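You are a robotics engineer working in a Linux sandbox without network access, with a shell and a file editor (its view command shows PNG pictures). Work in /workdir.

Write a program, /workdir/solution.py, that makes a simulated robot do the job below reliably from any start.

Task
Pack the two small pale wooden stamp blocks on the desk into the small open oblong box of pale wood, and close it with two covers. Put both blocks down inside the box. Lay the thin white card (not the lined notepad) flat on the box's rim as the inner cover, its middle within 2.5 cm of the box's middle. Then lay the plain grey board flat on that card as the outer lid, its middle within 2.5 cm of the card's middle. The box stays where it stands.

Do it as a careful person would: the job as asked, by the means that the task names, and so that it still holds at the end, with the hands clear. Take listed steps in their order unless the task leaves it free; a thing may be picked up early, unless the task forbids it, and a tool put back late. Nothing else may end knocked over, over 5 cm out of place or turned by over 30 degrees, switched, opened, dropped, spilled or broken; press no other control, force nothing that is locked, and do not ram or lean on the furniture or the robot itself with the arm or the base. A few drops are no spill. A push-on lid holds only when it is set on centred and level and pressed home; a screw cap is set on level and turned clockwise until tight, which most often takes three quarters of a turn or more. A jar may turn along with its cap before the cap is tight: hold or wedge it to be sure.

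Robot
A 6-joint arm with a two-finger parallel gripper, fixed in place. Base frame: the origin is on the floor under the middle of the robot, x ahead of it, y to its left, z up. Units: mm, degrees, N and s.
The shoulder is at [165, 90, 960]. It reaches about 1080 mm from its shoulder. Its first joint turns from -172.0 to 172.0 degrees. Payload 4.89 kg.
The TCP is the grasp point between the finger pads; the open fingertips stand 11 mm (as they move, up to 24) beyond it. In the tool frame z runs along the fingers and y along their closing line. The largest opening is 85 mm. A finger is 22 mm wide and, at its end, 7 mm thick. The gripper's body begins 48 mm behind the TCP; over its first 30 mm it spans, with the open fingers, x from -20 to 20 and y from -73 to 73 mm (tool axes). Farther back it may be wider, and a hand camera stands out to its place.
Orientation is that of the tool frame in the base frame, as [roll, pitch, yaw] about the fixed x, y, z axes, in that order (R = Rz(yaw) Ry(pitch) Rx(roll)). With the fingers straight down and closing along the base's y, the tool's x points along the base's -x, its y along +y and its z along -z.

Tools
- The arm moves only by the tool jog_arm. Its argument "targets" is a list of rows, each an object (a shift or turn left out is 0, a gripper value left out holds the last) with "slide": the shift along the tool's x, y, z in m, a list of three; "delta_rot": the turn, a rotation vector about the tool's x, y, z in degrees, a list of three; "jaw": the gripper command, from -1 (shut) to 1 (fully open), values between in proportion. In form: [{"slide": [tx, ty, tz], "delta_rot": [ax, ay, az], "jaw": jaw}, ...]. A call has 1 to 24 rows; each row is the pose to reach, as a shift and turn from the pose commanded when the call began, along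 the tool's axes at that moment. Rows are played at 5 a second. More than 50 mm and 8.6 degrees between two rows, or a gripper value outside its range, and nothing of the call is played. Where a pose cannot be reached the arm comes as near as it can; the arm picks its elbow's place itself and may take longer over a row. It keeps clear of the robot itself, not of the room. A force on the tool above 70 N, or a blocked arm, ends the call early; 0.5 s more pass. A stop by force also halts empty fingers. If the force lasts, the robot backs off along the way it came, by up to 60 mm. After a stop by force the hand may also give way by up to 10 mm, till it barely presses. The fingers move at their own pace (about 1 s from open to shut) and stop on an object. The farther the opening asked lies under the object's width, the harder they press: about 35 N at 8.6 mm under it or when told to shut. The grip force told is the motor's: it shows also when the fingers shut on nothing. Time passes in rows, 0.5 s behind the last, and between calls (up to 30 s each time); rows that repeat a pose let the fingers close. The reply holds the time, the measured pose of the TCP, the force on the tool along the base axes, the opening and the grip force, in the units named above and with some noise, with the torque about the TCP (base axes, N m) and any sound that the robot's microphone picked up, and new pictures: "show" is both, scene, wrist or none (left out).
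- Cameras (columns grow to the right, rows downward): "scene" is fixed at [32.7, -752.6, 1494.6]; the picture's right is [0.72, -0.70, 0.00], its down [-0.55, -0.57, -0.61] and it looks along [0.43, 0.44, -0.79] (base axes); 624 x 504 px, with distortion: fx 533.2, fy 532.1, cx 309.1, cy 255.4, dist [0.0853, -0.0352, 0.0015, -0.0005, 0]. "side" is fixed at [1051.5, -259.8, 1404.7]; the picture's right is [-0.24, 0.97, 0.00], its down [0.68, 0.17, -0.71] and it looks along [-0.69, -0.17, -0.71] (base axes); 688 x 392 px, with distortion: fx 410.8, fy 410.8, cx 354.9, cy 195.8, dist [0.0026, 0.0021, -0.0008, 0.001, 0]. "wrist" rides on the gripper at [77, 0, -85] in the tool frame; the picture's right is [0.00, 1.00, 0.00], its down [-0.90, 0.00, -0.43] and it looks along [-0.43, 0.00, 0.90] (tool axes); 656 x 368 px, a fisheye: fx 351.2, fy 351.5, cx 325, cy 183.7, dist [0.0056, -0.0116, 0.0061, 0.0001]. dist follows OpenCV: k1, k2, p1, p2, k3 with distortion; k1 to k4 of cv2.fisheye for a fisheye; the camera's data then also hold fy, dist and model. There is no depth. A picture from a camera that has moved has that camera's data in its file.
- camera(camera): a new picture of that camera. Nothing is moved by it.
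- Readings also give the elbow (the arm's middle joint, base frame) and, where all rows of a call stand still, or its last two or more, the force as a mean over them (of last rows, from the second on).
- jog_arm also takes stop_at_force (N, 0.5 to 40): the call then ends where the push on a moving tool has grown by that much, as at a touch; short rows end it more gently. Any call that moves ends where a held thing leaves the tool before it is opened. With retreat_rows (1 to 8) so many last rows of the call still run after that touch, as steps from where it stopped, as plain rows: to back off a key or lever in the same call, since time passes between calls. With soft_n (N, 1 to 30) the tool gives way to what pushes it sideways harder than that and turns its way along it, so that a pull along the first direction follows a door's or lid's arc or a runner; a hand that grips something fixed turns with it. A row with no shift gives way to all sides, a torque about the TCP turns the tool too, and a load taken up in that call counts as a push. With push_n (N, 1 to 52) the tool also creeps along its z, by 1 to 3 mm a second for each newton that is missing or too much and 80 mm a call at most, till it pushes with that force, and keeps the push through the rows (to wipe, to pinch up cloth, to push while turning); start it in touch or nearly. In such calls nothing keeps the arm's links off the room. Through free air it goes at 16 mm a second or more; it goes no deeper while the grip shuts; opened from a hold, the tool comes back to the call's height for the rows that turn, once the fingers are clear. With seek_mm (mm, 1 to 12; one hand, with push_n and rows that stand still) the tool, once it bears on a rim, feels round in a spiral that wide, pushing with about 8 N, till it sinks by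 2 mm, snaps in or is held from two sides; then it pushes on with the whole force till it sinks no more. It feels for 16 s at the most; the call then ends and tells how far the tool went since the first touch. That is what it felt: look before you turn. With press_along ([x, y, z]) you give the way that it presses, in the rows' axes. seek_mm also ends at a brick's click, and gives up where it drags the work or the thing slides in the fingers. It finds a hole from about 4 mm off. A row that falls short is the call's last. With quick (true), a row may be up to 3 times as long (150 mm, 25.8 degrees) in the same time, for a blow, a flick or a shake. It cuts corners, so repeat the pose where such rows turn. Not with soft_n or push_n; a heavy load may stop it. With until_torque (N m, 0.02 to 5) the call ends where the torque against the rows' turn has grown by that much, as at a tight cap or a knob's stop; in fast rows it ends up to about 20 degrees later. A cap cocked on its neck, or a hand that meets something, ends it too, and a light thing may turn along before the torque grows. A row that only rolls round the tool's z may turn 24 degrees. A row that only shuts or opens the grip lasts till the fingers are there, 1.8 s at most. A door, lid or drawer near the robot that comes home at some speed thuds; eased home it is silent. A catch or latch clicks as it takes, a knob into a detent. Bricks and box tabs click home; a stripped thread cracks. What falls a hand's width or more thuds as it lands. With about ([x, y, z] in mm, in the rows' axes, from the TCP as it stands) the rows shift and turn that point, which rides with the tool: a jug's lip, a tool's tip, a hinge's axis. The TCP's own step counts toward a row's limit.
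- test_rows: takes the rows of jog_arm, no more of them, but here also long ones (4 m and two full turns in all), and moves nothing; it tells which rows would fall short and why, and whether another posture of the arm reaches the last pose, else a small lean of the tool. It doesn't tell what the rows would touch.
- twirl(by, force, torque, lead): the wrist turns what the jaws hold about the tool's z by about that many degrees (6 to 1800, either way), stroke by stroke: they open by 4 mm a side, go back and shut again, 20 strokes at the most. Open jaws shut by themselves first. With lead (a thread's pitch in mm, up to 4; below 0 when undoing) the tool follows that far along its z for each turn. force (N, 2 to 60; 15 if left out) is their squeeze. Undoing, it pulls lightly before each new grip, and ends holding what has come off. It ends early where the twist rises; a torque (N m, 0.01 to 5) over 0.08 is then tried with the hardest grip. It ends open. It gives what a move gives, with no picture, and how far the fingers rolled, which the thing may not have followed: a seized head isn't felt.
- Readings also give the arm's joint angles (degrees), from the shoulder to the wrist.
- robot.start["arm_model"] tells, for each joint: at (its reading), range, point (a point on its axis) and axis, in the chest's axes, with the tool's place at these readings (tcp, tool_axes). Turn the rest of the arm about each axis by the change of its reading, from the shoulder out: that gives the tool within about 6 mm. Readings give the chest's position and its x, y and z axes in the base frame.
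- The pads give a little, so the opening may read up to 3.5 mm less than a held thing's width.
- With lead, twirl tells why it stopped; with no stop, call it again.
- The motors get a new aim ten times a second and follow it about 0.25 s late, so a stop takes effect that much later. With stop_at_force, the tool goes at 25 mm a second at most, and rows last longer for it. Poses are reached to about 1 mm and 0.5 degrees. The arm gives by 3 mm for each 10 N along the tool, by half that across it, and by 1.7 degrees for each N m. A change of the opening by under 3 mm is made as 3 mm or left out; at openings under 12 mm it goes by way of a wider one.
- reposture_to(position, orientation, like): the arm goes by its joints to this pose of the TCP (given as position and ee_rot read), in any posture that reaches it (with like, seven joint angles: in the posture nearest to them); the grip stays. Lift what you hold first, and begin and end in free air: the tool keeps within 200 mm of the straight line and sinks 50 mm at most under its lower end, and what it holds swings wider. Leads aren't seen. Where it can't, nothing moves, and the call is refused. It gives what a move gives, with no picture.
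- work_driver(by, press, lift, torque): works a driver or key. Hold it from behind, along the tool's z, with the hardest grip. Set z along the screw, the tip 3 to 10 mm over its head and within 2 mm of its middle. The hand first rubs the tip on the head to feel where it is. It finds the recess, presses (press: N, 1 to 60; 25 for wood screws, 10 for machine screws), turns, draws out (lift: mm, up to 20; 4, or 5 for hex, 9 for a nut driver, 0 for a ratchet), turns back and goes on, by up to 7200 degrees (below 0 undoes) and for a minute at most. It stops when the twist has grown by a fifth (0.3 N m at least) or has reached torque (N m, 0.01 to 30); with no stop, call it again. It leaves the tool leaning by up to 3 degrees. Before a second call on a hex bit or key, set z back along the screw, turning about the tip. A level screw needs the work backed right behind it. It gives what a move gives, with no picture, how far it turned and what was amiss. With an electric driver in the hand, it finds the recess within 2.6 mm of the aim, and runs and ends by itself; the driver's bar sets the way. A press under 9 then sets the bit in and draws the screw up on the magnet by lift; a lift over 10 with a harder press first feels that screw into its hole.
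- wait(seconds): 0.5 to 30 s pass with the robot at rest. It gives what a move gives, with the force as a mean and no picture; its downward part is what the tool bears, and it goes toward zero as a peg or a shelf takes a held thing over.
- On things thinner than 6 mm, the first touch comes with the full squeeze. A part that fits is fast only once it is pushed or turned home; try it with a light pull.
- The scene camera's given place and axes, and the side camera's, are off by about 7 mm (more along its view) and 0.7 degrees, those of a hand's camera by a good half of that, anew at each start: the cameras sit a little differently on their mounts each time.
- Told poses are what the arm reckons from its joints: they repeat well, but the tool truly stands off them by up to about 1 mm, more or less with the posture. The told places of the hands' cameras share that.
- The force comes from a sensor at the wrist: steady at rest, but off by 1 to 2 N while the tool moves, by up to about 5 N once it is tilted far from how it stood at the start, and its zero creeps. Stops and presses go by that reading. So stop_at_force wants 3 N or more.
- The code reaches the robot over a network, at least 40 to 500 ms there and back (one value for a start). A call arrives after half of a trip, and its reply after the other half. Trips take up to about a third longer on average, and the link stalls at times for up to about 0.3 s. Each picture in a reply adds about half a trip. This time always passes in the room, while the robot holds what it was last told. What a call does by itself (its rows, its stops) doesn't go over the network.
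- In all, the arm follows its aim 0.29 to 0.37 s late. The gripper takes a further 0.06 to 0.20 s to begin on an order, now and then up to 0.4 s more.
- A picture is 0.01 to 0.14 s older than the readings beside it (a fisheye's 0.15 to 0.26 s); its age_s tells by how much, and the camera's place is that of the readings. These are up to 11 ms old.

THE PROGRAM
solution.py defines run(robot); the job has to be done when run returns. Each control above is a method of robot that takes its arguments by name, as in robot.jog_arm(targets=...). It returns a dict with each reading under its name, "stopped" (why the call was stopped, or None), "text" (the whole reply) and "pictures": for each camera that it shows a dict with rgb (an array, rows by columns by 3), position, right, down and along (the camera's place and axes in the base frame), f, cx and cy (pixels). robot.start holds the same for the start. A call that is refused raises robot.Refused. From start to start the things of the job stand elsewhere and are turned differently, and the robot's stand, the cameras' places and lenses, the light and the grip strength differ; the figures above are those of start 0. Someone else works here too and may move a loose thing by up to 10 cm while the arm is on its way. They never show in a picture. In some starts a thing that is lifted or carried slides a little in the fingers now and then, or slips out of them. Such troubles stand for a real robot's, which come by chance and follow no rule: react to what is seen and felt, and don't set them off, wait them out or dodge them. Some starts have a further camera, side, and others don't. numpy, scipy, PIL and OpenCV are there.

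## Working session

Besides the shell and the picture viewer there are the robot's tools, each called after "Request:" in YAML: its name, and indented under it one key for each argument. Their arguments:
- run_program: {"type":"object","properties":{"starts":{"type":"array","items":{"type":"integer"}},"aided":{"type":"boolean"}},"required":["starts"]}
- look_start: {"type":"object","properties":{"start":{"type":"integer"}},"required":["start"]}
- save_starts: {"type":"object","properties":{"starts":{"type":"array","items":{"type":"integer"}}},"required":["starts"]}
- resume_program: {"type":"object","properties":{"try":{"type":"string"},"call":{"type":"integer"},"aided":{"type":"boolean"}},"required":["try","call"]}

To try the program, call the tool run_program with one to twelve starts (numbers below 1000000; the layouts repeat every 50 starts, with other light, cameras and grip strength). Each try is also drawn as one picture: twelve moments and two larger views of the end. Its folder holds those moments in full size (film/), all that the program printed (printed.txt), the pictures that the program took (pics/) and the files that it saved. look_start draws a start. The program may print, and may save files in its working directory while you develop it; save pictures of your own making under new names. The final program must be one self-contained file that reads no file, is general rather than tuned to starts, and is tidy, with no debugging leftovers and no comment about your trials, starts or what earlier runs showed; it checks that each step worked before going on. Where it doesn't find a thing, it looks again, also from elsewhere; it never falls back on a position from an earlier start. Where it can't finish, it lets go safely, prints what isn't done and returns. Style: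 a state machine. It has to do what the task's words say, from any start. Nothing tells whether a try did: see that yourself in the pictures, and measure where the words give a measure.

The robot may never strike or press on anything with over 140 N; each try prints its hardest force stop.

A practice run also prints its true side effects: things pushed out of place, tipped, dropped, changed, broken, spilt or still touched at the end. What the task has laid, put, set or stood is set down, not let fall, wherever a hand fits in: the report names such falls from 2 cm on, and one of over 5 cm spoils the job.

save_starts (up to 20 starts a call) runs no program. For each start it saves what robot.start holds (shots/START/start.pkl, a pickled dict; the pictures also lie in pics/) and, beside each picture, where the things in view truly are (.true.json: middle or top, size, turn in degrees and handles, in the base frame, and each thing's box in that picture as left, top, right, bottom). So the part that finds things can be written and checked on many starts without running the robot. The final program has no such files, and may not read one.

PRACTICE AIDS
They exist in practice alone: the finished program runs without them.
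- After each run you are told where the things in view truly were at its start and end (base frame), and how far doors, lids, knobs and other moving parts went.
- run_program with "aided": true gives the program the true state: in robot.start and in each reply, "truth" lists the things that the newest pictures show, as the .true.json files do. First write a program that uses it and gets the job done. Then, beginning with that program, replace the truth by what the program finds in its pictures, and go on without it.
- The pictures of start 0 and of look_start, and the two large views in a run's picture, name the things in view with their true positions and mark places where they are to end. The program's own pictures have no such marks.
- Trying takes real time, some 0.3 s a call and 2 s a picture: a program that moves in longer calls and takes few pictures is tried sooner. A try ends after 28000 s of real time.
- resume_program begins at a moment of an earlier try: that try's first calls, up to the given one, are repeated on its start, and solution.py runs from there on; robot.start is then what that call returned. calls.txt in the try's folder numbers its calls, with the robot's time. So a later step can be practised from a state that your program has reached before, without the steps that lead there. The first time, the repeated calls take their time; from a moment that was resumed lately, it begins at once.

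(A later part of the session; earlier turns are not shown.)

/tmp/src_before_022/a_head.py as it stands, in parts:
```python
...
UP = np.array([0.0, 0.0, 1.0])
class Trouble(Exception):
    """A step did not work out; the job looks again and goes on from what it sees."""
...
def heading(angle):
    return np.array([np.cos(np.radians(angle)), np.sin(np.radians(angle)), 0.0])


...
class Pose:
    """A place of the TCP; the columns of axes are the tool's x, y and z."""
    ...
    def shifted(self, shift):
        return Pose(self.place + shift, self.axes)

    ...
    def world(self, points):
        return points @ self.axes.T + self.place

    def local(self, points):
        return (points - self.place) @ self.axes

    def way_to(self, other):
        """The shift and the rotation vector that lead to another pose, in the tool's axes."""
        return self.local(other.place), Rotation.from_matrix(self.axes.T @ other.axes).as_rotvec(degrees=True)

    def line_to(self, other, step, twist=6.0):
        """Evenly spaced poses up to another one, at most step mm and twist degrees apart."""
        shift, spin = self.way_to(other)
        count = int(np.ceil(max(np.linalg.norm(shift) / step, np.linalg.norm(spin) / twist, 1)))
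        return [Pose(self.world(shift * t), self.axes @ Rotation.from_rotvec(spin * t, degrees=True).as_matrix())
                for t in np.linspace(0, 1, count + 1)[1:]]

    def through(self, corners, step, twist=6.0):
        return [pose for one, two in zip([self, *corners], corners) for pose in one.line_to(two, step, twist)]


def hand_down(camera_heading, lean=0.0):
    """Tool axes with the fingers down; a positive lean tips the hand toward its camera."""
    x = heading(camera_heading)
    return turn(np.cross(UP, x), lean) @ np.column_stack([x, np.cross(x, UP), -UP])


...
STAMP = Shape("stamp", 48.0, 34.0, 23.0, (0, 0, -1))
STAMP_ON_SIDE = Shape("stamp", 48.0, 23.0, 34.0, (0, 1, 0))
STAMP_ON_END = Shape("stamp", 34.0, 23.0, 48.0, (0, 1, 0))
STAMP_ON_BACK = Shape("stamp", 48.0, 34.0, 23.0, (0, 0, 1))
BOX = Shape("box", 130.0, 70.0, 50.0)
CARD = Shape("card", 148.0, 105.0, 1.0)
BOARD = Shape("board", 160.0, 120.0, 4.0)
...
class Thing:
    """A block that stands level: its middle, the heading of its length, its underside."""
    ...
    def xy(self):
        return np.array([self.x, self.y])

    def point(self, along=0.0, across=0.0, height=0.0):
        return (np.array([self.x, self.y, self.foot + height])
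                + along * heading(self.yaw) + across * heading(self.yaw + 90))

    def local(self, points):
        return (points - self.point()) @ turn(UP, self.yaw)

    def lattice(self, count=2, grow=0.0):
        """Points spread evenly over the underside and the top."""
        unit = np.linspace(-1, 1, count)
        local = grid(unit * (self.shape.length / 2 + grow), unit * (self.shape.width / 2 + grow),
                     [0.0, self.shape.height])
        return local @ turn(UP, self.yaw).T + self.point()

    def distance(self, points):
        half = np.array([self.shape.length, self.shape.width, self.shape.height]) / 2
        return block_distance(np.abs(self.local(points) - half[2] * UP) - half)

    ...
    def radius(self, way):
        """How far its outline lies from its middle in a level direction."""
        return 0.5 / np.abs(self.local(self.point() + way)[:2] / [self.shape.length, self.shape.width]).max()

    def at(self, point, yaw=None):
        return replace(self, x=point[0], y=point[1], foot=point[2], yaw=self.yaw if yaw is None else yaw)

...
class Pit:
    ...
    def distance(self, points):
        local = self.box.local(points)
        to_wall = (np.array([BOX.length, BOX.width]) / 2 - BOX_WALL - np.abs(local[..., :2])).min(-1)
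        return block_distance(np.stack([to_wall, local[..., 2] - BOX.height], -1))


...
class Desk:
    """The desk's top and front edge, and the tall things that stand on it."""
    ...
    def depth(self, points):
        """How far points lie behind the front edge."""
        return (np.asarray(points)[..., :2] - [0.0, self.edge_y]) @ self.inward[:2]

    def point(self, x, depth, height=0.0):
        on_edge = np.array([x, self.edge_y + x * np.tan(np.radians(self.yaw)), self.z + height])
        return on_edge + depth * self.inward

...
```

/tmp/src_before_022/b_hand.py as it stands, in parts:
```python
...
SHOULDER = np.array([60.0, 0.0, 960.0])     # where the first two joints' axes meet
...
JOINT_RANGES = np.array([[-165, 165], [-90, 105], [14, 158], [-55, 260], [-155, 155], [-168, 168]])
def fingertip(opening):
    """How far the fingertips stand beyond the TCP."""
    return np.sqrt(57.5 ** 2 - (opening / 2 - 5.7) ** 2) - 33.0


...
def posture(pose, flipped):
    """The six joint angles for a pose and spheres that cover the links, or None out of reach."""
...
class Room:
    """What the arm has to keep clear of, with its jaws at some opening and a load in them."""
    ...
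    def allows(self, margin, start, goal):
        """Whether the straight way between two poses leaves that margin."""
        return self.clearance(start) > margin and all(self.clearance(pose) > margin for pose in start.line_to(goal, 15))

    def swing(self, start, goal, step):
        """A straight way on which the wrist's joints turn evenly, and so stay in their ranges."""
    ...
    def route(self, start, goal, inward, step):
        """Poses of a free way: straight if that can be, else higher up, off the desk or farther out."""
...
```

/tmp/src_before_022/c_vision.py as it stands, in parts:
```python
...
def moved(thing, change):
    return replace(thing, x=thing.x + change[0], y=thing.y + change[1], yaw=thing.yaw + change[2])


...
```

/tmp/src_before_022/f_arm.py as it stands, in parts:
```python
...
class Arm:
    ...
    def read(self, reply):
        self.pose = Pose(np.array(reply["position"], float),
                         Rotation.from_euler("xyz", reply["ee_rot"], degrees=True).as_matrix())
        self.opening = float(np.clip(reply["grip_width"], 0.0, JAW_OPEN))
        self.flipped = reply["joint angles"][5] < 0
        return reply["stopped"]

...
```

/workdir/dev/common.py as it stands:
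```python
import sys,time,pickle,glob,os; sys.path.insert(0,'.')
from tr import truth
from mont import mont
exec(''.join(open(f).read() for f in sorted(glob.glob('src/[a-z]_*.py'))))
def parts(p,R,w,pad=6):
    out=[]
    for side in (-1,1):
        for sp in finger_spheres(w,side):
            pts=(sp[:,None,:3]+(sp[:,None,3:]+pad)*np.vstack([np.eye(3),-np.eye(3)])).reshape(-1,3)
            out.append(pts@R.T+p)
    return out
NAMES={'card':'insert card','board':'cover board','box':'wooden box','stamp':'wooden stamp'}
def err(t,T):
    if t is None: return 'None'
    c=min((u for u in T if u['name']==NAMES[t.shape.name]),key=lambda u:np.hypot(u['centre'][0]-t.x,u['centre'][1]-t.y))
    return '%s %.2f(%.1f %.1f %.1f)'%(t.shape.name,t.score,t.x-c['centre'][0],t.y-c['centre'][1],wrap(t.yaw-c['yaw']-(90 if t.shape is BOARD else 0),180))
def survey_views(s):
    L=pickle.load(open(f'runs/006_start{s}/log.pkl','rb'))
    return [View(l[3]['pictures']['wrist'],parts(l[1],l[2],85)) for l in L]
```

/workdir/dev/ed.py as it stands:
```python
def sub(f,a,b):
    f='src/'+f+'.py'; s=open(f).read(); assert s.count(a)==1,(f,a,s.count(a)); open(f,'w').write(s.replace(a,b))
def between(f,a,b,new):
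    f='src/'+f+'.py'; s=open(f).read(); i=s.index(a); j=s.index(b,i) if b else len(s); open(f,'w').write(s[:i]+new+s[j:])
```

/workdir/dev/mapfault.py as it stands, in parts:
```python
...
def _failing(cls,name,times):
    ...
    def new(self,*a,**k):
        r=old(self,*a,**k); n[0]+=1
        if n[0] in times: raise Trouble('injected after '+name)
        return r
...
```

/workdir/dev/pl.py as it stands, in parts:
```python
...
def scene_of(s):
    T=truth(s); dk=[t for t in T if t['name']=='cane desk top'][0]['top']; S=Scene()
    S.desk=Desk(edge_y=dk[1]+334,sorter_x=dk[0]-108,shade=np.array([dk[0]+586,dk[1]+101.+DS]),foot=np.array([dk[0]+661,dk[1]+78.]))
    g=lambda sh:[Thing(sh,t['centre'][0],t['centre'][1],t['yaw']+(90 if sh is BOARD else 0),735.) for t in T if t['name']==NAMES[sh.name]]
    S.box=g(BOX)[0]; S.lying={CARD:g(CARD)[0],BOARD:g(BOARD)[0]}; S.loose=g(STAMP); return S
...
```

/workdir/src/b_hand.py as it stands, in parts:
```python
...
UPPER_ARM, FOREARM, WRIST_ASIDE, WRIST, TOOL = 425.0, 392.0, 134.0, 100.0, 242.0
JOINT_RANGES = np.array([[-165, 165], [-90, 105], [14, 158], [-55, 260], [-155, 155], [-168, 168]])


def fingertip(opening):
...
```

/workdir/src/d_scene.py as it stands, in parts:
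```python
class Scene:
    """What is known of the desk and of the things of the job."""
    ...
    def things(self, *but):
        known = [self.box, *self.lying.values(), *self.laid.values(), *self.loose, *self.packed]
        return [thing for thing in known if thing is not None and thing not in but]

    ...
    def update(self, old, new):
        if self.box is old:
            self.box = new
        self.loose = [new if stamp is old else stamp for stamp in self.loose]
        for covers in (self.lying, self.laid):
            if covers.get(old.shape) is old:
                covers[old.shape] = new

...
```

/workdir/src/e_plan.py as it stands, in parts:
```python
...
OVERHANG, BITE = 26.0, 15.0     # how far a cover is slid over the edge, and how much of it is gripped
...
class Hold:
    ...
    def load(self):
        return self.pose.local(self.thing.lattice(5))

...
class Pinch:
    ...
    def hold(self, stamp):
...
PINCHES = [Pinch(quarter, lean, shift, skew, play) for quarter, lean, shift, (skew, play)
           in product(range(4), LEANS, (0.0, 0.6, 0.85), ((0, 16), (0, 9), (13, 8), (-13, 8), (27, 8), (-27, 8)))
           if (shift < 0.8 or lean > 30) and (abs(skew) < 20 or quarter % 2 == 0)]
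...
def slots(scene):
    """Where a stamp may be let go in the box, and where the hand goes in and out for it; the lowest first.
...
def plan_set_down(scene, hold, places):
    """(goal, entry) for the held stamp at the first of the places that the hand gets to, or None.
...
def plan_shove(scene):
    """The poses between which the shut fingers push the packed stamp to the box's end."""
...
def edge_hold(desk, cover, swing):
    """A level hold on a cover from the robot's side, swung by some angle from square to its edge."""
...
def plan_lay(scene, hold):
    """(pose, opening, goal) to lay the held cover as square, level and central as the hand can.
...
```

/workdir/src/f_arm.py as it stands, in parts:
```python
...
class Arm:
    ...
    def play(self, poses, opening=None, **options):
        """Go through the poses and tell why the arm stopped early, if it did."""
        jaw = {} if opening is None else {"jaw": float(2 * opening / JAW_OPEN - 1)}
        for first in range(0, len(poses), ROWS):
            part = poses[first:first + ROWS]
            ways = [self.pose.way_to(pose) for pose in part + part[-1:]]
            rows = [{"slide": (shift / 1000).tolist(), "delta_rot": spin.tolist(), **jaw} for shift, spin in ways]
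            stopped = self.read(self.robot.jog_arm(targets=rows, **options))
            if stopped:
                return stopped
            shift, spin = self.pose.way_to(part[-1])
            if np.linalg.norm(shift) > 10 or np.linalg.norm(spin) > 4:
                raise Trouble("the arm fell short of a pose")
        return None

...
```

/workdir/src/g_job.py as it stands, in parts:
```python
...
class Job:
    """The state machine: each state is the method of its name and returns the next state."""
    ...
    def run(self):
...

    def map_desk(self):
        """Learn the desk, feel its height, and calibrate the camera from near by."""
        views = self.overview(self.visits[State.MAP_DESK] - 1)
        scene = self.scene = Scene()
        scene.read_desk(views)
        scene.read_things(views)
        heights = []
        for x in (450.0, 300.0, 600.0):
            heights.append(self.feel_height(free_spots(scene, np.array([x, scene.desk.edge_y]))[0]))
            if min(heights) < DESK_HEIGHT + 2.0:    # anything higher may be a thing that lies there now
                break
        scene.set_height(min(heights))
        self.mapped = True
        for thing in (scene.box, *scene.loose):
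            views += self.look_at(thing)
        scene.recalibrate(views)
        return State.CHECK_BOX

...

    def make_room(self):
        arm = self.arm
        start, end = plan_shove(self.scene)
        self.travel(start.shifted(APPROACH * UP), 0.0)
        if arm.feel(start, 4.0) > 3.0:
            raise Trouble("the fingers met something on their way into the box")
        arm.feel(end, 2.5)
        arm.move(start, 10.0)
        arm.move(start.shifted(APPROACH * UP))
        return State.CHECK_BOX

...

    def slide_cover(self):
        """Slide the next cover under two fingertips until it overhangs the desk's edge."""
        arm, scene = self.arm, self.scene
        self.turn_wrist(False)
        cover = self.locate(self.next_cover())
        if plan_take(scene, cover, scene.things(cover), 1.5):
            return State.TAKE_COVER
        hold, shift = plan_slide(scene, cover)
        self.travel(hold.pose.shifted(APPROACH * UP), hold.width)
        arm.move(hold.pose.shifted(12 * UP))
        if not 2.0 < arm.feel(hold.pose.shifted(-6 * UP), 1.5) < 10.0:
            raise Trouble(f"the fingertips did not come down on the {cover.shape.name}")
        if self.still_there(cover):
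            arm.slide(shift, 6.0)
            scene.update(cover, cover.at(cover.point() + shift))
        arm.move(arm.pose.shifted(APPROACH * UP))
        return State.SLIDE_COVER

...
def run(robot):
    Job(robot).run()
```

```bash
cd /workdir && cat > /tmp/e4.py <<'EOF'
exec(open('dev/ed.py').read())
between('b_hand','    def clearance(self, *poses):','    def allows(','''    def strain(self, joints, links):
        """By about how many degrees a posture leaves the joints' ranges, or brings the hand too near the robot."""
        beyond = [*(JOINT_RANGES[:, 0] - joints), *(joints - JOINT_RANGES[:, 1])]
        if self.flipped:
            beyond += [-joints[4] - self.most_bend, (SHOULDER[0] + 275 - links[-2, 0]) / 5]
        return max(beyond)

    def clearance(self, *poses, leeway=0.0):
        """The least gap to any obstacle over the poses; minus infinity where the arm cannot go."""
        least = np.inf
        for pose in poses:
            joints, links = posture(pose, self.flipped) or (None, None)
            if joints is None or self.strain(joints, links) > leeway:
                return -np.inf
            middles = np.vstack([pose.world(self.spheres[:, :3]), links[:, :3]])
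            radii = np.concatenate([self.spheres[:, 3], links[:, 3]])
            least = min(least, *((obstacle.distance(middles) - radii).min() for obstacle in self.obstacles))
        return least

''')
between('b_hand','    def route(',None,'''    def route(self, start, goal, inward, step):
        """Poses of a free way: straight if that can be, else higher up, off the desk or farther out.

        The way may be as tight and as strained as its start is, so that the arm gets out of any corner.
        """
        present = posture(start, self.flipped)
        if not present or self.clearance(goal) == -np.inf:
            return None
        leeway = np.clip(self.strain(*present) + 0.7, 0.0, 3.0)
        margin = min(self.clearance(start, goal, leeway=leeway) - 1.0, 10.0)
        detours = sorted(product((0, 60, 140, 240), (0, 35, 70, 110, 160, 260), (0, 110)), key=sum)
        for (rise, pull, out), ends in product(detours, ((1, 0), (0, 1), (1, 1))) if margin > -np.inf else ():
            detour = rise * UP - pull * inward + out * heading(0)
            first, last = start.shifted(detour * ends[0]), goal.shifted(detour * ends[1])
            if self.clearance(first, last, leeway=leeway) <= margin:
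                continue
            way = start.line_to(first, step) + self.swing(first, last, step) + last.line_to(goal, step)
            if self.clearance(*start.through(way, 15), leeway=leeway) > margin:
                return way
        return None
''')
EOF
python3 /tmp/e4.py; cat dev/mv.py; cat dev/pl.py
```

```text
# perturbed true layouts: mv.py kind 'range'
exec(open('/workdir/dev/pl.py').read().split('if __na'+'me__')[0])
def mscene(seed,kind):
    r=np.random.default_rng(seed); S=scene_of(seed%40); d=S.desk
    t={'stamp':S.loose[r.integers(2)],'card':S.lying[CARD],'board':S.lying[BOARD],'box':S.box}[kind]
    for k in range(500):
        n=t.at(t.point()+r.uniform(50,100)*heading(r.uniform(0,360)),t.yaw+r.uniform(-5,5)); P=n.lattice(9)
        if d.depth(P).min()<0 or P[:,0].min()<d.sorter_x+20 or P[:,0].max()>d.sorter_x+108+720: continue
        if np.linalg.norm(P[:,:2]-d.foot,axis=1).min()<80: continue
        if all(min(o.distance(P).min(),n.distance(o.lattice(9)).min())>10 for o in S.things(t)): break
    if os.environ.get('TIP'): n=replace(n,shape=[STAMP_ON_SIDE,STAMP_ON_END,STAMP_ON_BACK][seed%3],yaw=r.uniform(0,360))
    S.update(t,n)
    if kind=='stamp':
        S.loose.sort(key=lambda s:s is n)
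    return S,n
if __name__=='__main__':
  kind=sys.argv[1]
  for s in eval(sys.argv[2]):
    t0=time.time(); o=[]; S,n=mscene(s,kind)
    try:
        sim(S,o)
    except Trouble as e: o+=['FAIL',e]
    print(s,*o,'%.0fs'%(time.time()-t0),'rel shade',(n.xy-S.desk.shade).round(),'yaw %.0f'%n.yaw,'rel box',(n.xy-S.box.xy).round(),'depth %.0f'%S.desk.depth(n.xy),flush=True)
exec(open('dev/common.py').read())
def scene_of(s):
    T=truth(s); dk=[t for t in T if t['name']=='cane desk top'][0]['top']; S=Scene()
    S.desk=Desk(edge_y=dk[1]+334,sorter_x=dk[0]-108,shade=np.array([dk[0]+586,dk[1]+101.+DS]),foot=np.array([dk[0]+661,dk[1]+78.]))
    g=lambda sh:[Thing(sh,t['centre'][0],t['centre'][1],t['yaw']+(90 if sh is BOARD else 0),735.) for t in T if t['name']==NAMES[sh.name]]
    S.box=g(BOX)[0]; S.lying={CARD:g(CARD)[0],BOARD:g(BOARD)[0]}; S.loose=g(STAMP); return S
DS=float(os.environ.get("DS",0))
def sim(S,out):
    S.loose.sort(key=lambda t:-np.linalg.norm(t.xy-S.desk.shade))
    for t in S.things():
        n=len(viewpoints(S,t,LOOK_DISTANCE[t.shape.name],False))
        if n<3: out.append(f'FEWVIEWS {t.shape.name} {n}')
    for k in range(9):
        if not S.loose: break
        if S.packed and abs(np.subtract(*free_stretch(S.box,S.packed[0])))<SLOT:
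            st=S.packed[0]; side=np.sign(S.box.local(st.point())[0]); S.packed=[st.at(S.box.point(5*side,0,5),st.yaw+4)]
            a,b=plan_shove(S); S.packed=[st.at(S.box.point(38*side,0,5),st.yaw+2)]; out.append('sh%d'%np.degrees(np.arccos(-a.axes[2,2]+-1e-9)))
        r=plan_stamp(S,S.loose[0],viewpoints(S,S.loose[0],200,False)[0],[])
        P,g,en=r; out+=['TUMBLE']*P.tumble; out+=['ENTRY']*bool(np.linalg.norm(en-g.point())>1); S.loose.pop(0)
        (S.packed if g.foot>736 else S.loose).insert(0,g); out.append('%s%d'%('in' if g.foot>736 else 'ASIDE',P.lean))
    if S.loose: raise Trouble('LOOP')
    if os.environ.get('ST'): return
    for sh in (CARD,BOARD):
        c=S.lying[sh]
        for k in range(8):
            if plan_take(S,c,S.things(c),1.5): break
            h,w=plan_slide(S,c); c=c.at(c.point()+w); S.lying[sh]=c
            out.append('sl%d/%d/%d'%(np.degrees(np.arccos(-h.pose.axes[2,2]-1e-9))+.1,h.width,bearing(h.pose.axes[:,0])))
        else: raise Trouble('NOTAKE')
        vp=viewpoints(S,c,300,True); h=plan_take(S,c,S.things(c)); out.append('sw%d'%wrap(bearing(h.pose.axes[:,2])+90))
        hub=Pose(S.desk.point(520,-130,265),hand_level(-65)); R=Room([S.desk,*S.things()],30,None,True)
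        if not vp or not R.route(hub,vp[0],S.desk.inward,42) or not R.route(vp[0],h.pose.back(35),S.desk.inward,42): out.append('NOROUTE %d'%len(vp))
        del S.lying[sh]; p,o,g=plan_lay(S,h)
        if not Room([S.desk,*S.things()],h.width,h.load(),True).route(h.pose.shifted(85*UP),p.shifted(30*UP),S.desk.inward,25): out.append('NOCARRY')
        out.append('lay%d/%d/%d'%(wrap(g.yaw-S.box.yaw,90),np.degrees(np.arcsin(-p.axes[2,2]))+.1,g.gap_to(S.support(sh))+.1)); S.laid[sh]=g
        if not Room([S.desk,*S.things()],30,None,True).route(p.shifted(-40*heading(bearing(p.axes[:,2]))),hub,S.desk.inward,42): out.append('NOBACK')
        try: S.laid[sh]=m=moved(g,[-20,0,0]); plan_retake(S,m)
        except Trouble: out.append('nort')
        S.laid[sh]=g
if __name__=='__main__':
  for s in eval(sys.argv[1]):
    t0=time.time(); o=[]
    try: sim(scene_of(s),o)
    except Trouble as e: o+=['FAIL',e]
    print(s,*o,'%.0fs'%(time.time()-t0),flush=True)
```

```bash
cd /workdir && cat > /tmp/e5.py <<'EOF'
exec(open('dev/ed.py').read())
between('b_hand','    def route(',None,'''    def route(self, start, goal, inward, step):
        """Poses of a free way: straight if that can be, else higher up, off the desk or farther out.

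        The way may be as tight and as strained as its start is, so that the arm gets out of any corner.
        """
        leeway = np.clip(self.strain(*posture(start, self.flipped)) + 0.7, 0.0, 3.0)
        margin = min(self.clearance(start, leeway=leeway), self.clearance(goal), 11.0) - 1.0
        if margin == -np.inf:
            return None
        detours = sorted(product((0, 60, 140, 240), (0, 35, 70, 110, 160, 260), (0, 110)), key=sum)
        for (rise, pull, out), ends in product(detours, ((1, 0), (0, 1), (1, 1))):
            detour = rise * UP - pull * inward + out * heading(0)
            first, last = start.shifted(detour * ends[0]), goal.shifted(detour * ends[1])
            if self.clearance(first, last, leeway=leeway) <= margin:
                continue
            way = start.line_to(first, step) + self.swing(first, last, step) + last.line_to(goal, step)
            if self.clearance(*start.through(way, 15), leeway=leeway) > margin:
                return way
        return None
''')
EOF
python3 /tmp/e5.py
cat > dev/fake.py <<'EOF'
# fake.py 'range' [trouble rate]: the real state machine on a kinematic arm, perception = belief + noise
exec(open('/workdir/dev/pl.py').read().split('if __na'+'me__')[0])
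import io,contextlib,traceback
from multiprocessing import Pool
RATE=float(sys.argv[2]) if len(sys.argv)>2 else 0.0
W={}
def jitter(t,mm,deg): r=W['r']; return moved(t,[r.normal(0,mm),r.normal(0,mm),r.normal(0,deg)])
def fits(S,n,t):
    d=S.desk; P=n.lattice(9)
    if d.depth(P).min()<0 or P[:,0].min()<d.sorter_x+20 or P[:,0].max()>d.sorter_x+108+720: return False
    if np.linalg.norm(P[:,:2]-d.foot,axis=1).min()<80: return False
    return all(min(o.distance(P).min(),n.distance(o.lattice(9)).min())>10 for o in S.things(t))
def shove(S,t,lo,hi):
    r=W['r']
    for k in range(500):
        n=t.at(t.point()+r.uniform(lo,hi)*heading(r.uniform(0,360)),t.yaw+r.uniform(-5,5)*(t.shape is not BOX))
        if fits(S,n,t) and (n.shape.name!='stamp' or np.linalg.norm(n.xy-S.desk.shade)>60): return n
    return t
class FakeArm(Arm):
    def __init__(s,robot): s.pose=Pose(np.array([438.5,-237.4,988.8]),hand_down(0)); s.opening=85.; s.flipped=False
    def land(s,p):
        r=W['r']; s.pose=Pose(p.place+r.normal(0,.5,3),p.axes@Rotation.from_rotvec(r.normal(0,.25,3),degrees=True).as_matrix())
    def play(s,poses,opening=None,**o):
        r=W['r']; job=W['job']; S=job.scene
        last=s.pose
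        for p in poses:
            sh,sp=last.way_to(p); last=p
            if np.linalg.norm(sh)>50 or np.linalg.norm(sp)>8.6: W['notes'].append('LONGROW %s %.0f %.1f'%(W['state'],np.linalg.norm(sh),np.linalg.norm(sp)))
            f=posture(p,s.flipped)
            if f is None: W['notes'].append('UNREACH '+W['state']); raise Trouble('fell short')
            st=Room([],min(s.opening,opening if opening is not None else 99),flipped=s.flipped).strain(*f)
            if st>1.5: W['notes'].append('STRAIN %s %.0f'%(W['state'],st))
        if opening is not None and not (job.hold and opening==0): s.opening=opening
        if len(poses)>2 and job.mapped and W['left']>0 and W['state'] not in('recover','') and r.random()<RATE:
            W['left']-=1; s.land(poses[r.integers(len(poses))]); h=job.hold; tag='stop'
            if h and h.thing.shape.name=='stamp' and r.random()<.6:
                n=replace(h.thing,x=s.pose.place[0],y=s.pose.place[1],foot=735.,yaw=r.uniform(0,360),shape=[STAMP,STAMP,STAMP_ON_SIDE,STAMP_ON_END,STAMP_ON_BACK][r.integers(5)])
                m=shove(S,n,0,60); m=m if m is not n else shove(S,n,0,200); W['back'].append(m); W['empty']=True; tag='drop'
            elif h: W['back'].append(h.thing)
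            W['notes'].append('%s@%s'%(tag,W['state'])); raise Trouble('injected')
        s.land(poses[-1])
    def feel(s,goal,step,force=4.0):
        if W['state']=='map_desk' and goal.place[2]-fingertip(0)<735: s.land(goal.shifted(25*UP)); return 25.
        if W['state']=='slide_cover': s.play(s.pose.line_to(goal.shifted(5*UP),step)); return 5.
        s.play(s.pose.line_to(goal,step)); return 0.5
    def holds(s,w):
        if W.pop('empty',False): s.opening=0.; return False
        s.opening=w; return True
    def reposture(s,goal,f): s.land(goal); s.flipped=f
    def view(s,load=None): return None
class FakeScene(Scene):
    def prepare(s,v): return v
    def read_desk(s,v):
        r=W['r']; T=W['S']; d=T.desk; s.box,s.lying,s.loose=T.box,T.lying,T.loose
        s.desk=Desk(edge_y=d.edge_y+r.normal(0,1.5),yaw=r.normal(0,.15),sorter_x=d.sorter_x+r.normal(0,3),shade=d.shade+r.normal(0,2.5,2),foot=d.foot+r.normal(0,3,2))
    def read_things(s,v):
        for t in W['back']:
            if t.shape.name=='stamp': s.loose.append(t)
            elif t.foot<750: s.lying[t.shape]=t
            else: s.laid[t.shape]=t
        W['back']=[]; s.loose.sort(key=lambda t:-np.linalg.norm(t.xy-s.desk.shade))
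    def recalibrate(s,v): pass
    def confirm(s,v,t): return True
    def read_packed(s,v):
        if W.pop('shoved',False):
            st=s.packed[0]; side=np.sign(s.box.local(st.point())[0]); s.packed=[st.at(s.box.point(39*side,0,5),s.box.yaw+90)]
        s.packed=[jitter(t,.7,0) for t in s.packed]; s.packed=[replace(t,yaw=s.box.yaw+90+W['r'].choice([0,0,5,-5])) for t in s.packed]; return s.packed
    def recognise(s,v,t):
        n=jitter(t,2.,.7) if t.shape in(CARD,BOARD) else jitter(t,.4,.2); s.update(t,n); return n
_Scene=Scene; Scene=FakeScene; Arm=FakeArm
def _state(name):
    old=getattr(Job,name)
    def new(self):
        W['state']=name; W['seq'].append(''.join(w[0] for w in name.split('_')).upper())
        try: res=old(self)
        except Exception as e:
            if str(e)!='injected':
                W['notes'].append('!%s:%s'%(name,str(e)[-34:]) if isinstance(e,Trouble) else 'BUG '+traceback.format_exc()[-400:])
                if self.hold and not W['back']: W['back'].append(self.hold.thing)
            raise
        finally: W['state']=''
        if name=='make_room': W['shoved']=True
        return res
    setattr(Job,name,new)
for _s in State:
    if hasattr(Job,_s.name.lower()): _state(_s.name.lower())
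def one(seed):
    t0=time.time(); W.clear(); W.update(r=np.random.default_rng(seed),notes=[],seq=[],back=[],left=3,state='')
    S=scene_of(seed%40)
    if seed>=40:
        for t in S.things(): S.update(t,shove(S,t,0,25 if t.shape is BOX else 60))
    W['S']=S; job=W['job']=Job(None); buf=io.StringIO()
    with contextlib.redirect_stdout(buf): job.run()
    L=buf.getvalue().strip().split('\n'); ok=L[-1]=='Done.' and not any('parked' in l for l in L)
    notes=['%s x%d'%kv if kv[1]>1 else kv[0] for kv in Counter(W['notes']).items()]
    return seed,ok,notes,len(W['seq']),time.time()-t0,L[-2:]
if __name__=='__main__':
    n=good=0
    with Pool(2) as P:
        for seed,ok,notes,k,t,L in P.imap(one,eval(sys.argv[1])):
            n+=1; good+=ok
            if not ok or any(x[0].isupper() or x[0]=='!' for x in notes): print(seed,'ok' if ok else 'FAIL',*notes,'| states',k,'%.0fs'%t,'' if ok else L[-1],flush=True)
    print(good,'of',n)
EOF
export OMP_NUM_THREADS=1; time timeout 550 python3 dev/fake.py 'range(0,16)'
```

```text
16 of 16
real	0m43.358s
user	1m20.794s
sys	0m0.208s
```

```bash
cd /workdir && export OMP_NUM_THREADS=1; mkdir -p /tmp/old && cp src/b_hand.py /tmp/old/b_new.py && cp /tmp/src_before_022/b_hand.py /tmp/old/b_old.py
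# does the fake show the old bug?
sed 's/^_Scene=Scene;/_R=Room; exec(open("\/tmp\/old\/b_old.py").read()); Room.strain=_R.strain; _Scene=Scene;/' dev/fake.py > /tmp/old/fake_old.py; timeout 200 python3 /tmp/old/fake_old.py '[0,1]' | cut -c1-200
time timeout 500 python3 dev/fake.py 'range(16,150)' | cut -c1-260
```

```text
2 of 2
62 FAIL | states 22 18s Not done: first stamp in the box, second stamp in the box, card on the box, board on the card.
74 FAIL !map_desk:there is no free way for the arm !survey:there is no free way for the arm x10 | states 21 0s Not done: first stamp in the box, second stamp in the box, card on the box, board on the card.
82 FAIL | states 22 17s Not done: first stamp in the box, second stamp in the box, card on the box, board on the card.
117 ok !put_stamp:there is no free way for the arm x2 | states 34 9s 
140 FAIL !take_stamp:the hand cannot get at a stamp x10 | states 46 12s Not done: second stamp in the box, card on the box, board on the card.
141 FAIL | states 22 14s Not done: first stamp in the box, second stamp in the box, card on the box, board on the card.
148 FAIL | states 21 5s Done.
128 of 134
real	6m41.694s
user	13m5.089s
sys	0m0.246s
```

```bash
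cd /workdir && export OMP_NUM_THREADS=1; cat > dev/fk.py <<'EOF'
# fk.py seed[,seed] [rate]: one fake run, verbose
import sys
exec(open('/workdir/dev/fake.py').read().split('if __na'+'me__')[0])
_travel=Job.travel
def travel(self,goal,opening=None):
    try: _travel(self,goal,opening)
    except Trouble as e:
        if str(e)!='injected' and len(W.setdefault('tr',[]))<2:
            a=self.arm; R=Room([self.scene.desk,*self.scene.things()],a.opening if self.hold else min(opening,30),self.hold and self.hold.load(),a.flipped)
            f=lambda p:'%s z%s x%s q%s c%.1f s%.1f'%(p.place.round(),p.axes[:,2].round(2),p.axes[:,0].round(2),posture(p,a.flipped) and posture(p,a.flipped)[0].round(),R.clearance(p,leeway=3),R.strain(*posture(p,a.flipped)) if posture(p,a.flipped) else 99)
            W['tr'].append('   %s\n     from %s\n     to %s'%(W['state'],f(a.pose),f(goal))); W['stuck']=(R,a.pose,goal)
        raise
Job.travel=travel
_ps=plan_stamp
def plan_stamp(S,t,*a):
    r=_ps(S,t,*a); W.setdefault('ps',[]).append('%s(%.0f,%.0f,y%.0f) q%d l%d sk%d->(%.0f,%.0f,%.0f)'%(t.shape.height,t.x,t.y,t.yaw,r[0].quarter,r[0].lean,r[0].skew,r[1].x,r[1].y,r[1].foot)); return r
if __name__=='__main__':
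  for seed in eval('['+sys.argv[1]+']'):
    r=one(seed); S=W['job'].scene; d=S.desk
    print(seed,r[1],*r[2],r[5][0][-70:]); print('  ',*W['seq'][:26]); print('   shade',d.shade.round(),'edge %.0f sorter %.0f'%(d.edge_y,d.sorter_x),*['%s(%.0f,%.0f,y%.0f)'%(t.shape.name,t.x,t.y,t.yaw) for t in S.things()])
    print('  ',*W.get('ps',[])[:4]); print(*W.get('tr',[]),sep='\n')
EOF
python3 dev/fk.py 62,82,141,74,117,140,148
```

```text
62 False  the box, second stamp in the box, card on the box, board on the card.
   MD CB TS PS TS PS TS PS TS PS TS PS TS PS TS PS TS PS TS PS TS PS
   shade [ 687. -591.] edge -362 sorter -8 box(560,-587,y5) card(545,-450,y3) board(169,-503,y85) stamp(380,-452,y95) stamp(552,-799,y-129)
   23.0(395,-449,y51) q1 l0 sk0->(380,-452,735) 23.0(380,-451,y95) q0 l0 sk0->(380,-452,735) 23.0(380,-451,y95) q0 l0 sk0->(380,-452,735) 23.0(380,-451,y95) q0 l0 sk0->(380,-452,735)

82 False  the box, second stamp in the box, card on the box, board on the card.
   MD CB TS PS TS PS TS PS TS PS TS PS TS PS TS PS TS PS TS PS TS PS
   shade [ 735. -642.] edge -410 sorter 48 box(746,-548,y5) card(574,-485,y-4) board(363,-573,y92) stamp(479,-603,y95) stamp(563,-578,y39)
   23.0(459,-609,y2) q1 l0 sk0->(479,-603,735) 23.0(479,-603,y95) q0 l0 sk0->(479,-603,735) 23.0(479,-603,y95) q0 l0 sk0->(479,-603,735) 23.0(480,-603,y95) q0 l0 sk0->(479,-603,735)

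141 False  the box, second stamp in the box, card on the box, board on the card.
   MD CB TS PS TS PS TS PS TS PS TS PS TS PS TS PS TS PS TS PS TS PS
   shade [ 635. -693.] edge -462 sorter -59 box(539,-642,y5) card(446,-523,y1) board(46,-546,y90) stamp(280,-552,y-85) stamp(338,-649,y-7)
   23.0(294,-753,y-55) q2 l0 sk0->(280,-552,735) 23.0(281,-551,y-85) q2 l0 sk0->(280,-552,735) 23.0(280,-551,y-85) q2 l0 sk0->(280,-552,735) 23.0(280,-552,y-85) q2 l0 sk0->(280,-552,735)

74 False !map_desk:there is no free way for the arm !survey:there is no free way for the arm x10 The hand could not be parked: there is no free way for the arm
   MD R S R S R S R S R S R S R S R S R S R S
   shade [ 737. -600.] edge -358 sorter 39 box(841,-452,y5) card(592,-463,y1) board(192,-494,y90) stamp(323,-577,y160) stamp(476,-526,y-80)
  
   map_desk
     from [ 841. -429.  934.] z[-0.01  0.   -1.  ] x[-0. -1. -0.] q[ -37.   69.   11.   80.   90. -127.] c-inf s3.1
     to [ 323. -609.  868.] z[ 0.  0. -1.] x[-0.  1.  0.] q[-78.  31.  92. 123.  90.  12.] c49.5 s-65.0
   survey
     from [ 841. -429.  934.] z[-0.01  0.   -1.  ] x[-0. -1. -0.] q[ -37.   69.   11.   80.   90. -127.] c-inf s3.1
     to [ 300. -400. 1165.] z[ 0.  0. -1.] x[0. 1. 0.] q[-76.  -6.  92.  86.  90.  14.] c201.3 s-65.0
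117 True !put_stamp:there is no free way for the arm x2 PUT_STAMP: there is no free way for the arm
   MD CB TS PS TS PS CB MR CB TS PS TS PS R S CB TS PS R S CB TS PS CB SC SC
   shade [ 689. -695.] edge -460 sorter -2 box(779,-580,y5) card(780,-577,y5) board(779,-574,y97) stamp(800,-578,y90) stamp(742,-581,y100)
   23.0(578,-737,y-94) q3 l20 sk0->(379,-671,735) 23.0(379,-672,y-85) q2 l8 sk0->(774,-579,740) 23.0(624,-690,y25) q1 l49 sk0->(379,-671,735) 23.0(380,-671,y5) q2 l-8 sk0->(797,-578,740)
   put_stamp
     from [ 390. -670.  831.] z[-0.14 -0.01 -0.99] x[-0.99 -0.08  0.14] q[-72.  45.  73. 116.  98. -76.] c63.0 s-57.2
     to [ 798. -576.  838.] z[ 0.01 -0.13 -0.99] x[ 0.08 -0.99  0.14] q[ -45.   76.   13.   95.   95. -140.] c9.9 s1.0
   put_stamp
     from [ 390. -671.  831.] z[-0.14 -0.01 -0.99] x[-0.99 -0.08  0.14] q[-72.  45.  73. 116.  98. -76.] c63.7 s-57.3
     to [ 797. -576.  838.] z[ 0.01 -0.13 -0.99] x[ 0.09 -0.99  0.13] q[ -45.   76.   13.   95.   95. -140.] c9.7 s0.8
140 False !take_stamp:the hand cannot get at a stamp x10 TAKE_STAMP: the hand cannot get at a stamp
   MD CB TS PS CB MR CB TS R S CB TS R S CB TS R S CB TS R S CB TS R S
   shade [ 638. -700.] edge -462 sorter -59 box(600,-574,y5) card(411,-523,y1) board(74,-589,y87) stamp(575,-652,y160) stamp(636,-571,y100)
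   23.0(223,-651,y154) q0 l14 sk0->(605,-574,739)

148 False The hand could not be parked: there is no free way for the arm
   MD CB TS PS CB MR CB TS PS CB SC SC TC LC CC SC SC SC TC LC CC
   shade [ 687. -692.] edge -462 sorter -9 box(723,-558,y5) card(724,-553,y5) board(723,-549,y94) stamp(743,-556,y100) stamp(686,-561,y90)
   23.0(283,-497,y-77) q2 l14 sk0->(718,-558,740) 23.0(301,-685,y65) q0 l8 sk0->(743,-557,740)
   
     from [ 730. -554. 1006.] z[-0.01  0.   -1.  ] x[-0.71  0.71  0.01] q[-48.  64.  10.  74.  90.  -4.] c-inf s3.6
     to [ 450. -362. 1015.] z[ 0.  0. -1.] x[0. 1. 0.] q[-57.   6. 103. 109.  90.  33.] c271.1 s-55.1
```

```bash
cd /workdir && export OMP_NUM_THREADS=1; cat > /tmp/e6.py <<'EOF'
exec(open('dev/ed.py').read())
between('b_hand','    def strain(','    def clearance(','''    def strain(self, joints, links):
        """By about how many degrees a posture leaves each joint's range, and brings the hand too near the robot."""
        beyond = np.maximum(JOINT_RANGES[:, 0] - joints, joints - JOINT_RANGES[:, 1])
        beyond[2] /= 5      # a stretched elbow turns far for a small step
        too_near = [-joints[4] - self.most_bend, (SHOULDER[0] + 275 - links[-2, 0]) / 5]
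        return np.append(beyond, too_near) if self.flipped else beyond

''')
sub('b_hand','self.strain(joints, links) > leeway:','(self.strain(joints, links) > leeway).any():')
between('b_hand','        The way may be as tight','        detours = sorted','''        The way may be as tight and as strained as its ends are, which the arm never reaches exactly.
        """
        margin = min(self.clearance(start, goal, leeway=MOST_LEEWAY) - 1.0, 10.0)
        if margin == -np.inf:
            return None
        leeway = np.max([self.strain(*posture(end, self.flipped)) + 0.7 for end in (start, goal)], 0).clip(0.0)
''')
sub('b_hand','''[-168, 168]])
''','''[-168, 168]])
MOST_LEEWAY = 2.5       # by which a joint may stand beyond its range
''')
EOF
python3 /tmp/e6.py; sed -i 's/flipped=s.flipped).strain(\*f)/flipped=s.flipped).strain(*f).max()/' dev/fake.py; sed -i 's/R.strain(\*posture(p,a.flipped)) if/R.strain(*posture(p,a.flipped)).max() if/' dev/fk.py
python3 dev/fk.py 74,117,148 | grep -v '^   \|^$'
cat > /tmp/d.py <<'EOF'
exec(open('/workdir/dev/pl.py').read().split('if __na'+'me__')[0])
L=[]
for s in range(40):
    S=scene_of(s); d=S.desk
    L.append((np.linalg.norm(S.box.xy-d.shade).round(),s,(S.box.xy-d.shade).round(),d.depth(S.box.xy).round(),S.box.xy.round()))
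for l in sorted(L,key=lambda l:l[0])[:14]: print(*l)
print('x range',min(l[4][0] for l in L),max(l[4][0] for l in L),'depth',min(l[3] for l in L),max(l[3] for l in L))
import matplotlib; matplotlib.use('Agg')
EOF
python3 /tmp/d.py 2>&1 | tail -18
```

```text
74 True Done.
117 True Done.
148 True Done.
120.0 8 [ 34. 115.] 118.0 [ 670. -529.]
122.0 4 [ 36. 117.] 116.0 [ 722. -527.]
125.0 25 [ 22. 123.] 110.0 [ 658. -521.]
126.0 21 [-115.   51.] 182.0 [ 521. -643.]
127.0 22 [-125.   23.] 210.0 [ 561. -571.]
128.0 11 [ 42. 121.] 112.0 [ 728. -573.]
128.0 17 [-14. 127.] 106.0 [ 622. -517.]
132.0 23 [ 42. 125.] 108.0 [ 728. -569.]
133.0 16 [-17. 132.] 101.0 [ 619. -562.]
134.0 9 [-128.   38.] 195.0 [ 558. -606.]
134.0 20 [-26. 131.] 102.0 [ 610. -563.]
135.0 12 [-19. 134.] 99.0 [ 717. -560.]
x range 521.0 841.0 depth 76.0 210.0
Traceback (most recent call last):
  File "/tmp/d.py", line 8, in <module>
    import matplotlib; matplotlib.use('Agg')
    ^^^^^^^^^^^^^^^^^
ModuleNotFoundError: No module named 'matplotlib'
```

```bash
cd /workdir && export OMP_NUM_THREADS=1; cat > dev/bx.py <<'EOF'
# where can the box stand? '.' ok, 1/s/2 = first stamp/shove/second stamp impossible, c/b = cover
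exec(open('/workdir/dev/pl.py').read().split('if __na'+'me__')[0])
from multiprocessing import Pool
def test(a):
    dx,dy,rx,ry=a; S=Scene()
    S.desk=d=Desk(edge_y=dy+334,sorter_x=dx-108,shade=np.array([dx+586,dy+101.]),foot=np.array([dx+661,dy+78.]))
    S.box=Thing(BOX,*(d.shade+[rx,ry]),5.,735.)
    if np.hypot(rx,ry)<112 or S.box.distance(np.array([*d.foot,750]))<78 or d.depth(S.box.lattice()).min()<10 or S.box.x>880: return ' '
    def put():
        for yaw in (5.,):
            st=Thing(STAMP,330,d.edge_y-150,yaw,735.)
            for P in PINCHES:
                h=P.hold(st)
                if h.width==34 and not P.skew and P.play==16 and abs(P.lean)<36:
                    r=plan_set_down(S,h,slots(S))
                    if r: return r[0]
    g=put()
    if not g: return '1'
    S.packed=[g]
    try: a,b=plan_shove(S)[:2]
    except Trouble: return 's'
    S.packed=[g.at(S.box.point(39*np.sign(S.box.local(g.point())[0]),0,5))]
    if not put(): return '2'
    for sh in (CARD,BOARD):
        c=Thing(sh,420,0,0. if sh is CARD else 90.,735.); c=c.at(d.point(420,c.radius(d.inward)-OVERHANG))
        try: S.laid[sh]=plan_lay(S,edge_hold(d,c,0))[2]
        except Trouble: return sh.name[0]
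    return '.'
if __name__=='__main__':
    xs=range(-170,171,10); ys=range(160,-31,-10)
    for dx,dy in eval(sys.argv[1]):
        real={(int(round(r[0],-1)),int(round(r[1],-1))) for s in range(40) for S in [scene_of(s)] for r in [S.box.xy-S.desk.shade]}
        with Pool(2) as P: R=P.map(test,[(dx,dy,x,y) for y in ys for x in xs],8)
        print('desk',dx,dy)
        for i,y in enumerate(ys): print('%4d'%y,''.join('o' if (x,y) in real and c=='.' else c for x,c in zip(xs,R[i*len(xs):])))
EOF
time timeout 560 python3 dev/bx.py '[(100,-745)]'
```

```text
desk 100 -745
 160 ................o..o...o...........
 150 .............oo..o.........o.......
 140 .............o.oo.....o.o.oo.......
 130 .............oooo...o..o...........
 120 .........o.....o.o.ooo.o..oo.......
 110 ...............     ...............
 100 ............           ...........s
  90 ...........             .         s
  80 ..........                         
  70 .........                          
  60 ........                           
  50 .....o.                            
  40 ....o..                            
  30 ......1                            
  20 .....2                             
  10 .....1                             
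   0 ....21                             
 -10 ....11                             
 -20 ....11                             
 -30 ....111                            
real	0m17.379s
user	0m33.010s
sys	0m0.133s
```

```bash
cd /workdir && export OMP_NUM_THREADS=1
sed -i "s/(n.shape.name!='stamp' or np.linalg.norm(n.xy-S.desk.shade)>60)/np.linalg.norm(n.xy-S.desk.shade)>{'stamp':60,'box':120}.get(n.shape.name,0)/" dev/fake.py
(timeout 3000 python3 dev/fake.py 'range(200,440)' 0.04 > /tmp/fake1.txt 2>&1 &) ; sleep 570; cut -c1-240 /tmp/fake1.txt
```

```text
242 FAIL drop@put_stamp !take_stamp:the hand cannot get at a stamp x9 stop@survey x2 | states 49 15s Not done: second stamp in the box, card on the box, board on the card.
283 FAIL drop@put_stamp stop@survey x2 !take_stamp:the hand cannot get at a stamp x9 | states 55 11s Not done: second stamp in the box, card on the box, board on the card.
296 FAIL drop@put_stamp !take_stamp:the hand cannot get at a stamp x9 stop@take_stamp | states 51 11s Not done: second stamp in the box, card on the box, board on the card.
302 FAIL stop@check_box stop@take_stamp stop@put_stamp | states 35 22s Not done: second stamp in the box, card on the box, board on the card.
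```

```bash
cd /workdir && export OMP_NUM_THREADS=1; python3 dev/fk.py 242,283,296,302 0.04 | cut -c1-330; sleep 400; tail -n +5 /tmp/fake1.txt | cut -c1-240
```

```text
242 False drop@put_stamp !take_stamp:the hand cannot get at a stamp x9 stop@survey x2 TAKE_STAMP: the hand cannot get at a stamp
   MD CB TS PS R S CB TS PS CB MR CB TS R S CB TS R S CB TS R S CB TS R
   shade [ 737. -643.] edge -413 sorter 40 box(714,-514,y4) card(545,-479,y-2) board(367,-547,y93) stamp(695,-589,y165) stamp(752,-515,y89)
   23.0(492,-661,y-4) q2 l14 sk0->(721,-514,740) 23.0(587,-593,y39) q2 l14 sk0->(720,-513,740)

283 False drop@put_stamp stop@survey x2 !take_stamp:the hand cannot get at a stamp x9 TAKE_STAMP: the hand cannot get at a stamp
   MD CB TS PS R S R S R S CB TS PS TS PS CB MR CB TS R S CB TS R S CB
   shade [ 737. -643.] edge -413 sorter 38 box(723,-483,y6) card(502,-468,y-1) board(256,-528,y91) stamp(693,-578,y142) stamp(690,-486,y101)
   23.0(398,-590,y151) q0 l0 sk0->(719,-482,740) 48.0(625,-652,y317) q3 l36 sk0->(521,-620,735) 23.0(521,-619,y95) q0 l0 sk0->(718,-482,740)

296 False drop@put_stamp !take_stamp:the hand cannot get at a stamp x9 stop@take_stamp TAKE_STAMP: the hand cannot get at a stamp
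   MD CB TS PS R S CB TS PS CB MR CB TS R S CB TS R S CB TS R S CB TS R
   shade [ 635. -696.] edge -461 sorter -64 box(601,-560,y5) card(361,-540,y-1) board(144,-563,y88) stamp(585,-649,y84) stamp(639,-554,y95)
   23.0(235,-646,y174) q0 l8 sk0->(608,-561,740) 23.0(467,-610,y176) q0 l8 sk0->(608,-561,740)

302 False stop@check_box stop@take_stamp stop@put_stamp PUT_STAMP: injected
   MD CB R S CB TS PS CB MR CB TS PS TS R S CB TS PS TS PS TS PS TS PS TS PS
   shade [ 685. -592.] edge -359 sorter -9 box(557,-589,y5) card(538,-425,y4) board(138,-525,y92) stamp(400,-569,y-85) stamp(596,-584,y100)
   23.0(409,-399,y53) q0 l-30 sk0->(562,-589,746) 23.0(595,-786,y-122) q3 l8 sk0->(400,-569,735) 23.0(400,-570,y-84) q2 l-30 sk0->(537,-591,746) 23.0(401,-570,y-84) q2 l0 sk0->(400,-569,735)

435 FAIL drop@put_stamp !take_stamp:the hand cannot get at a stamp x8 stop@survey x2 | states 45 10s Not done: second stamp in the box, card on the box, board on the card.
235 of 240
```

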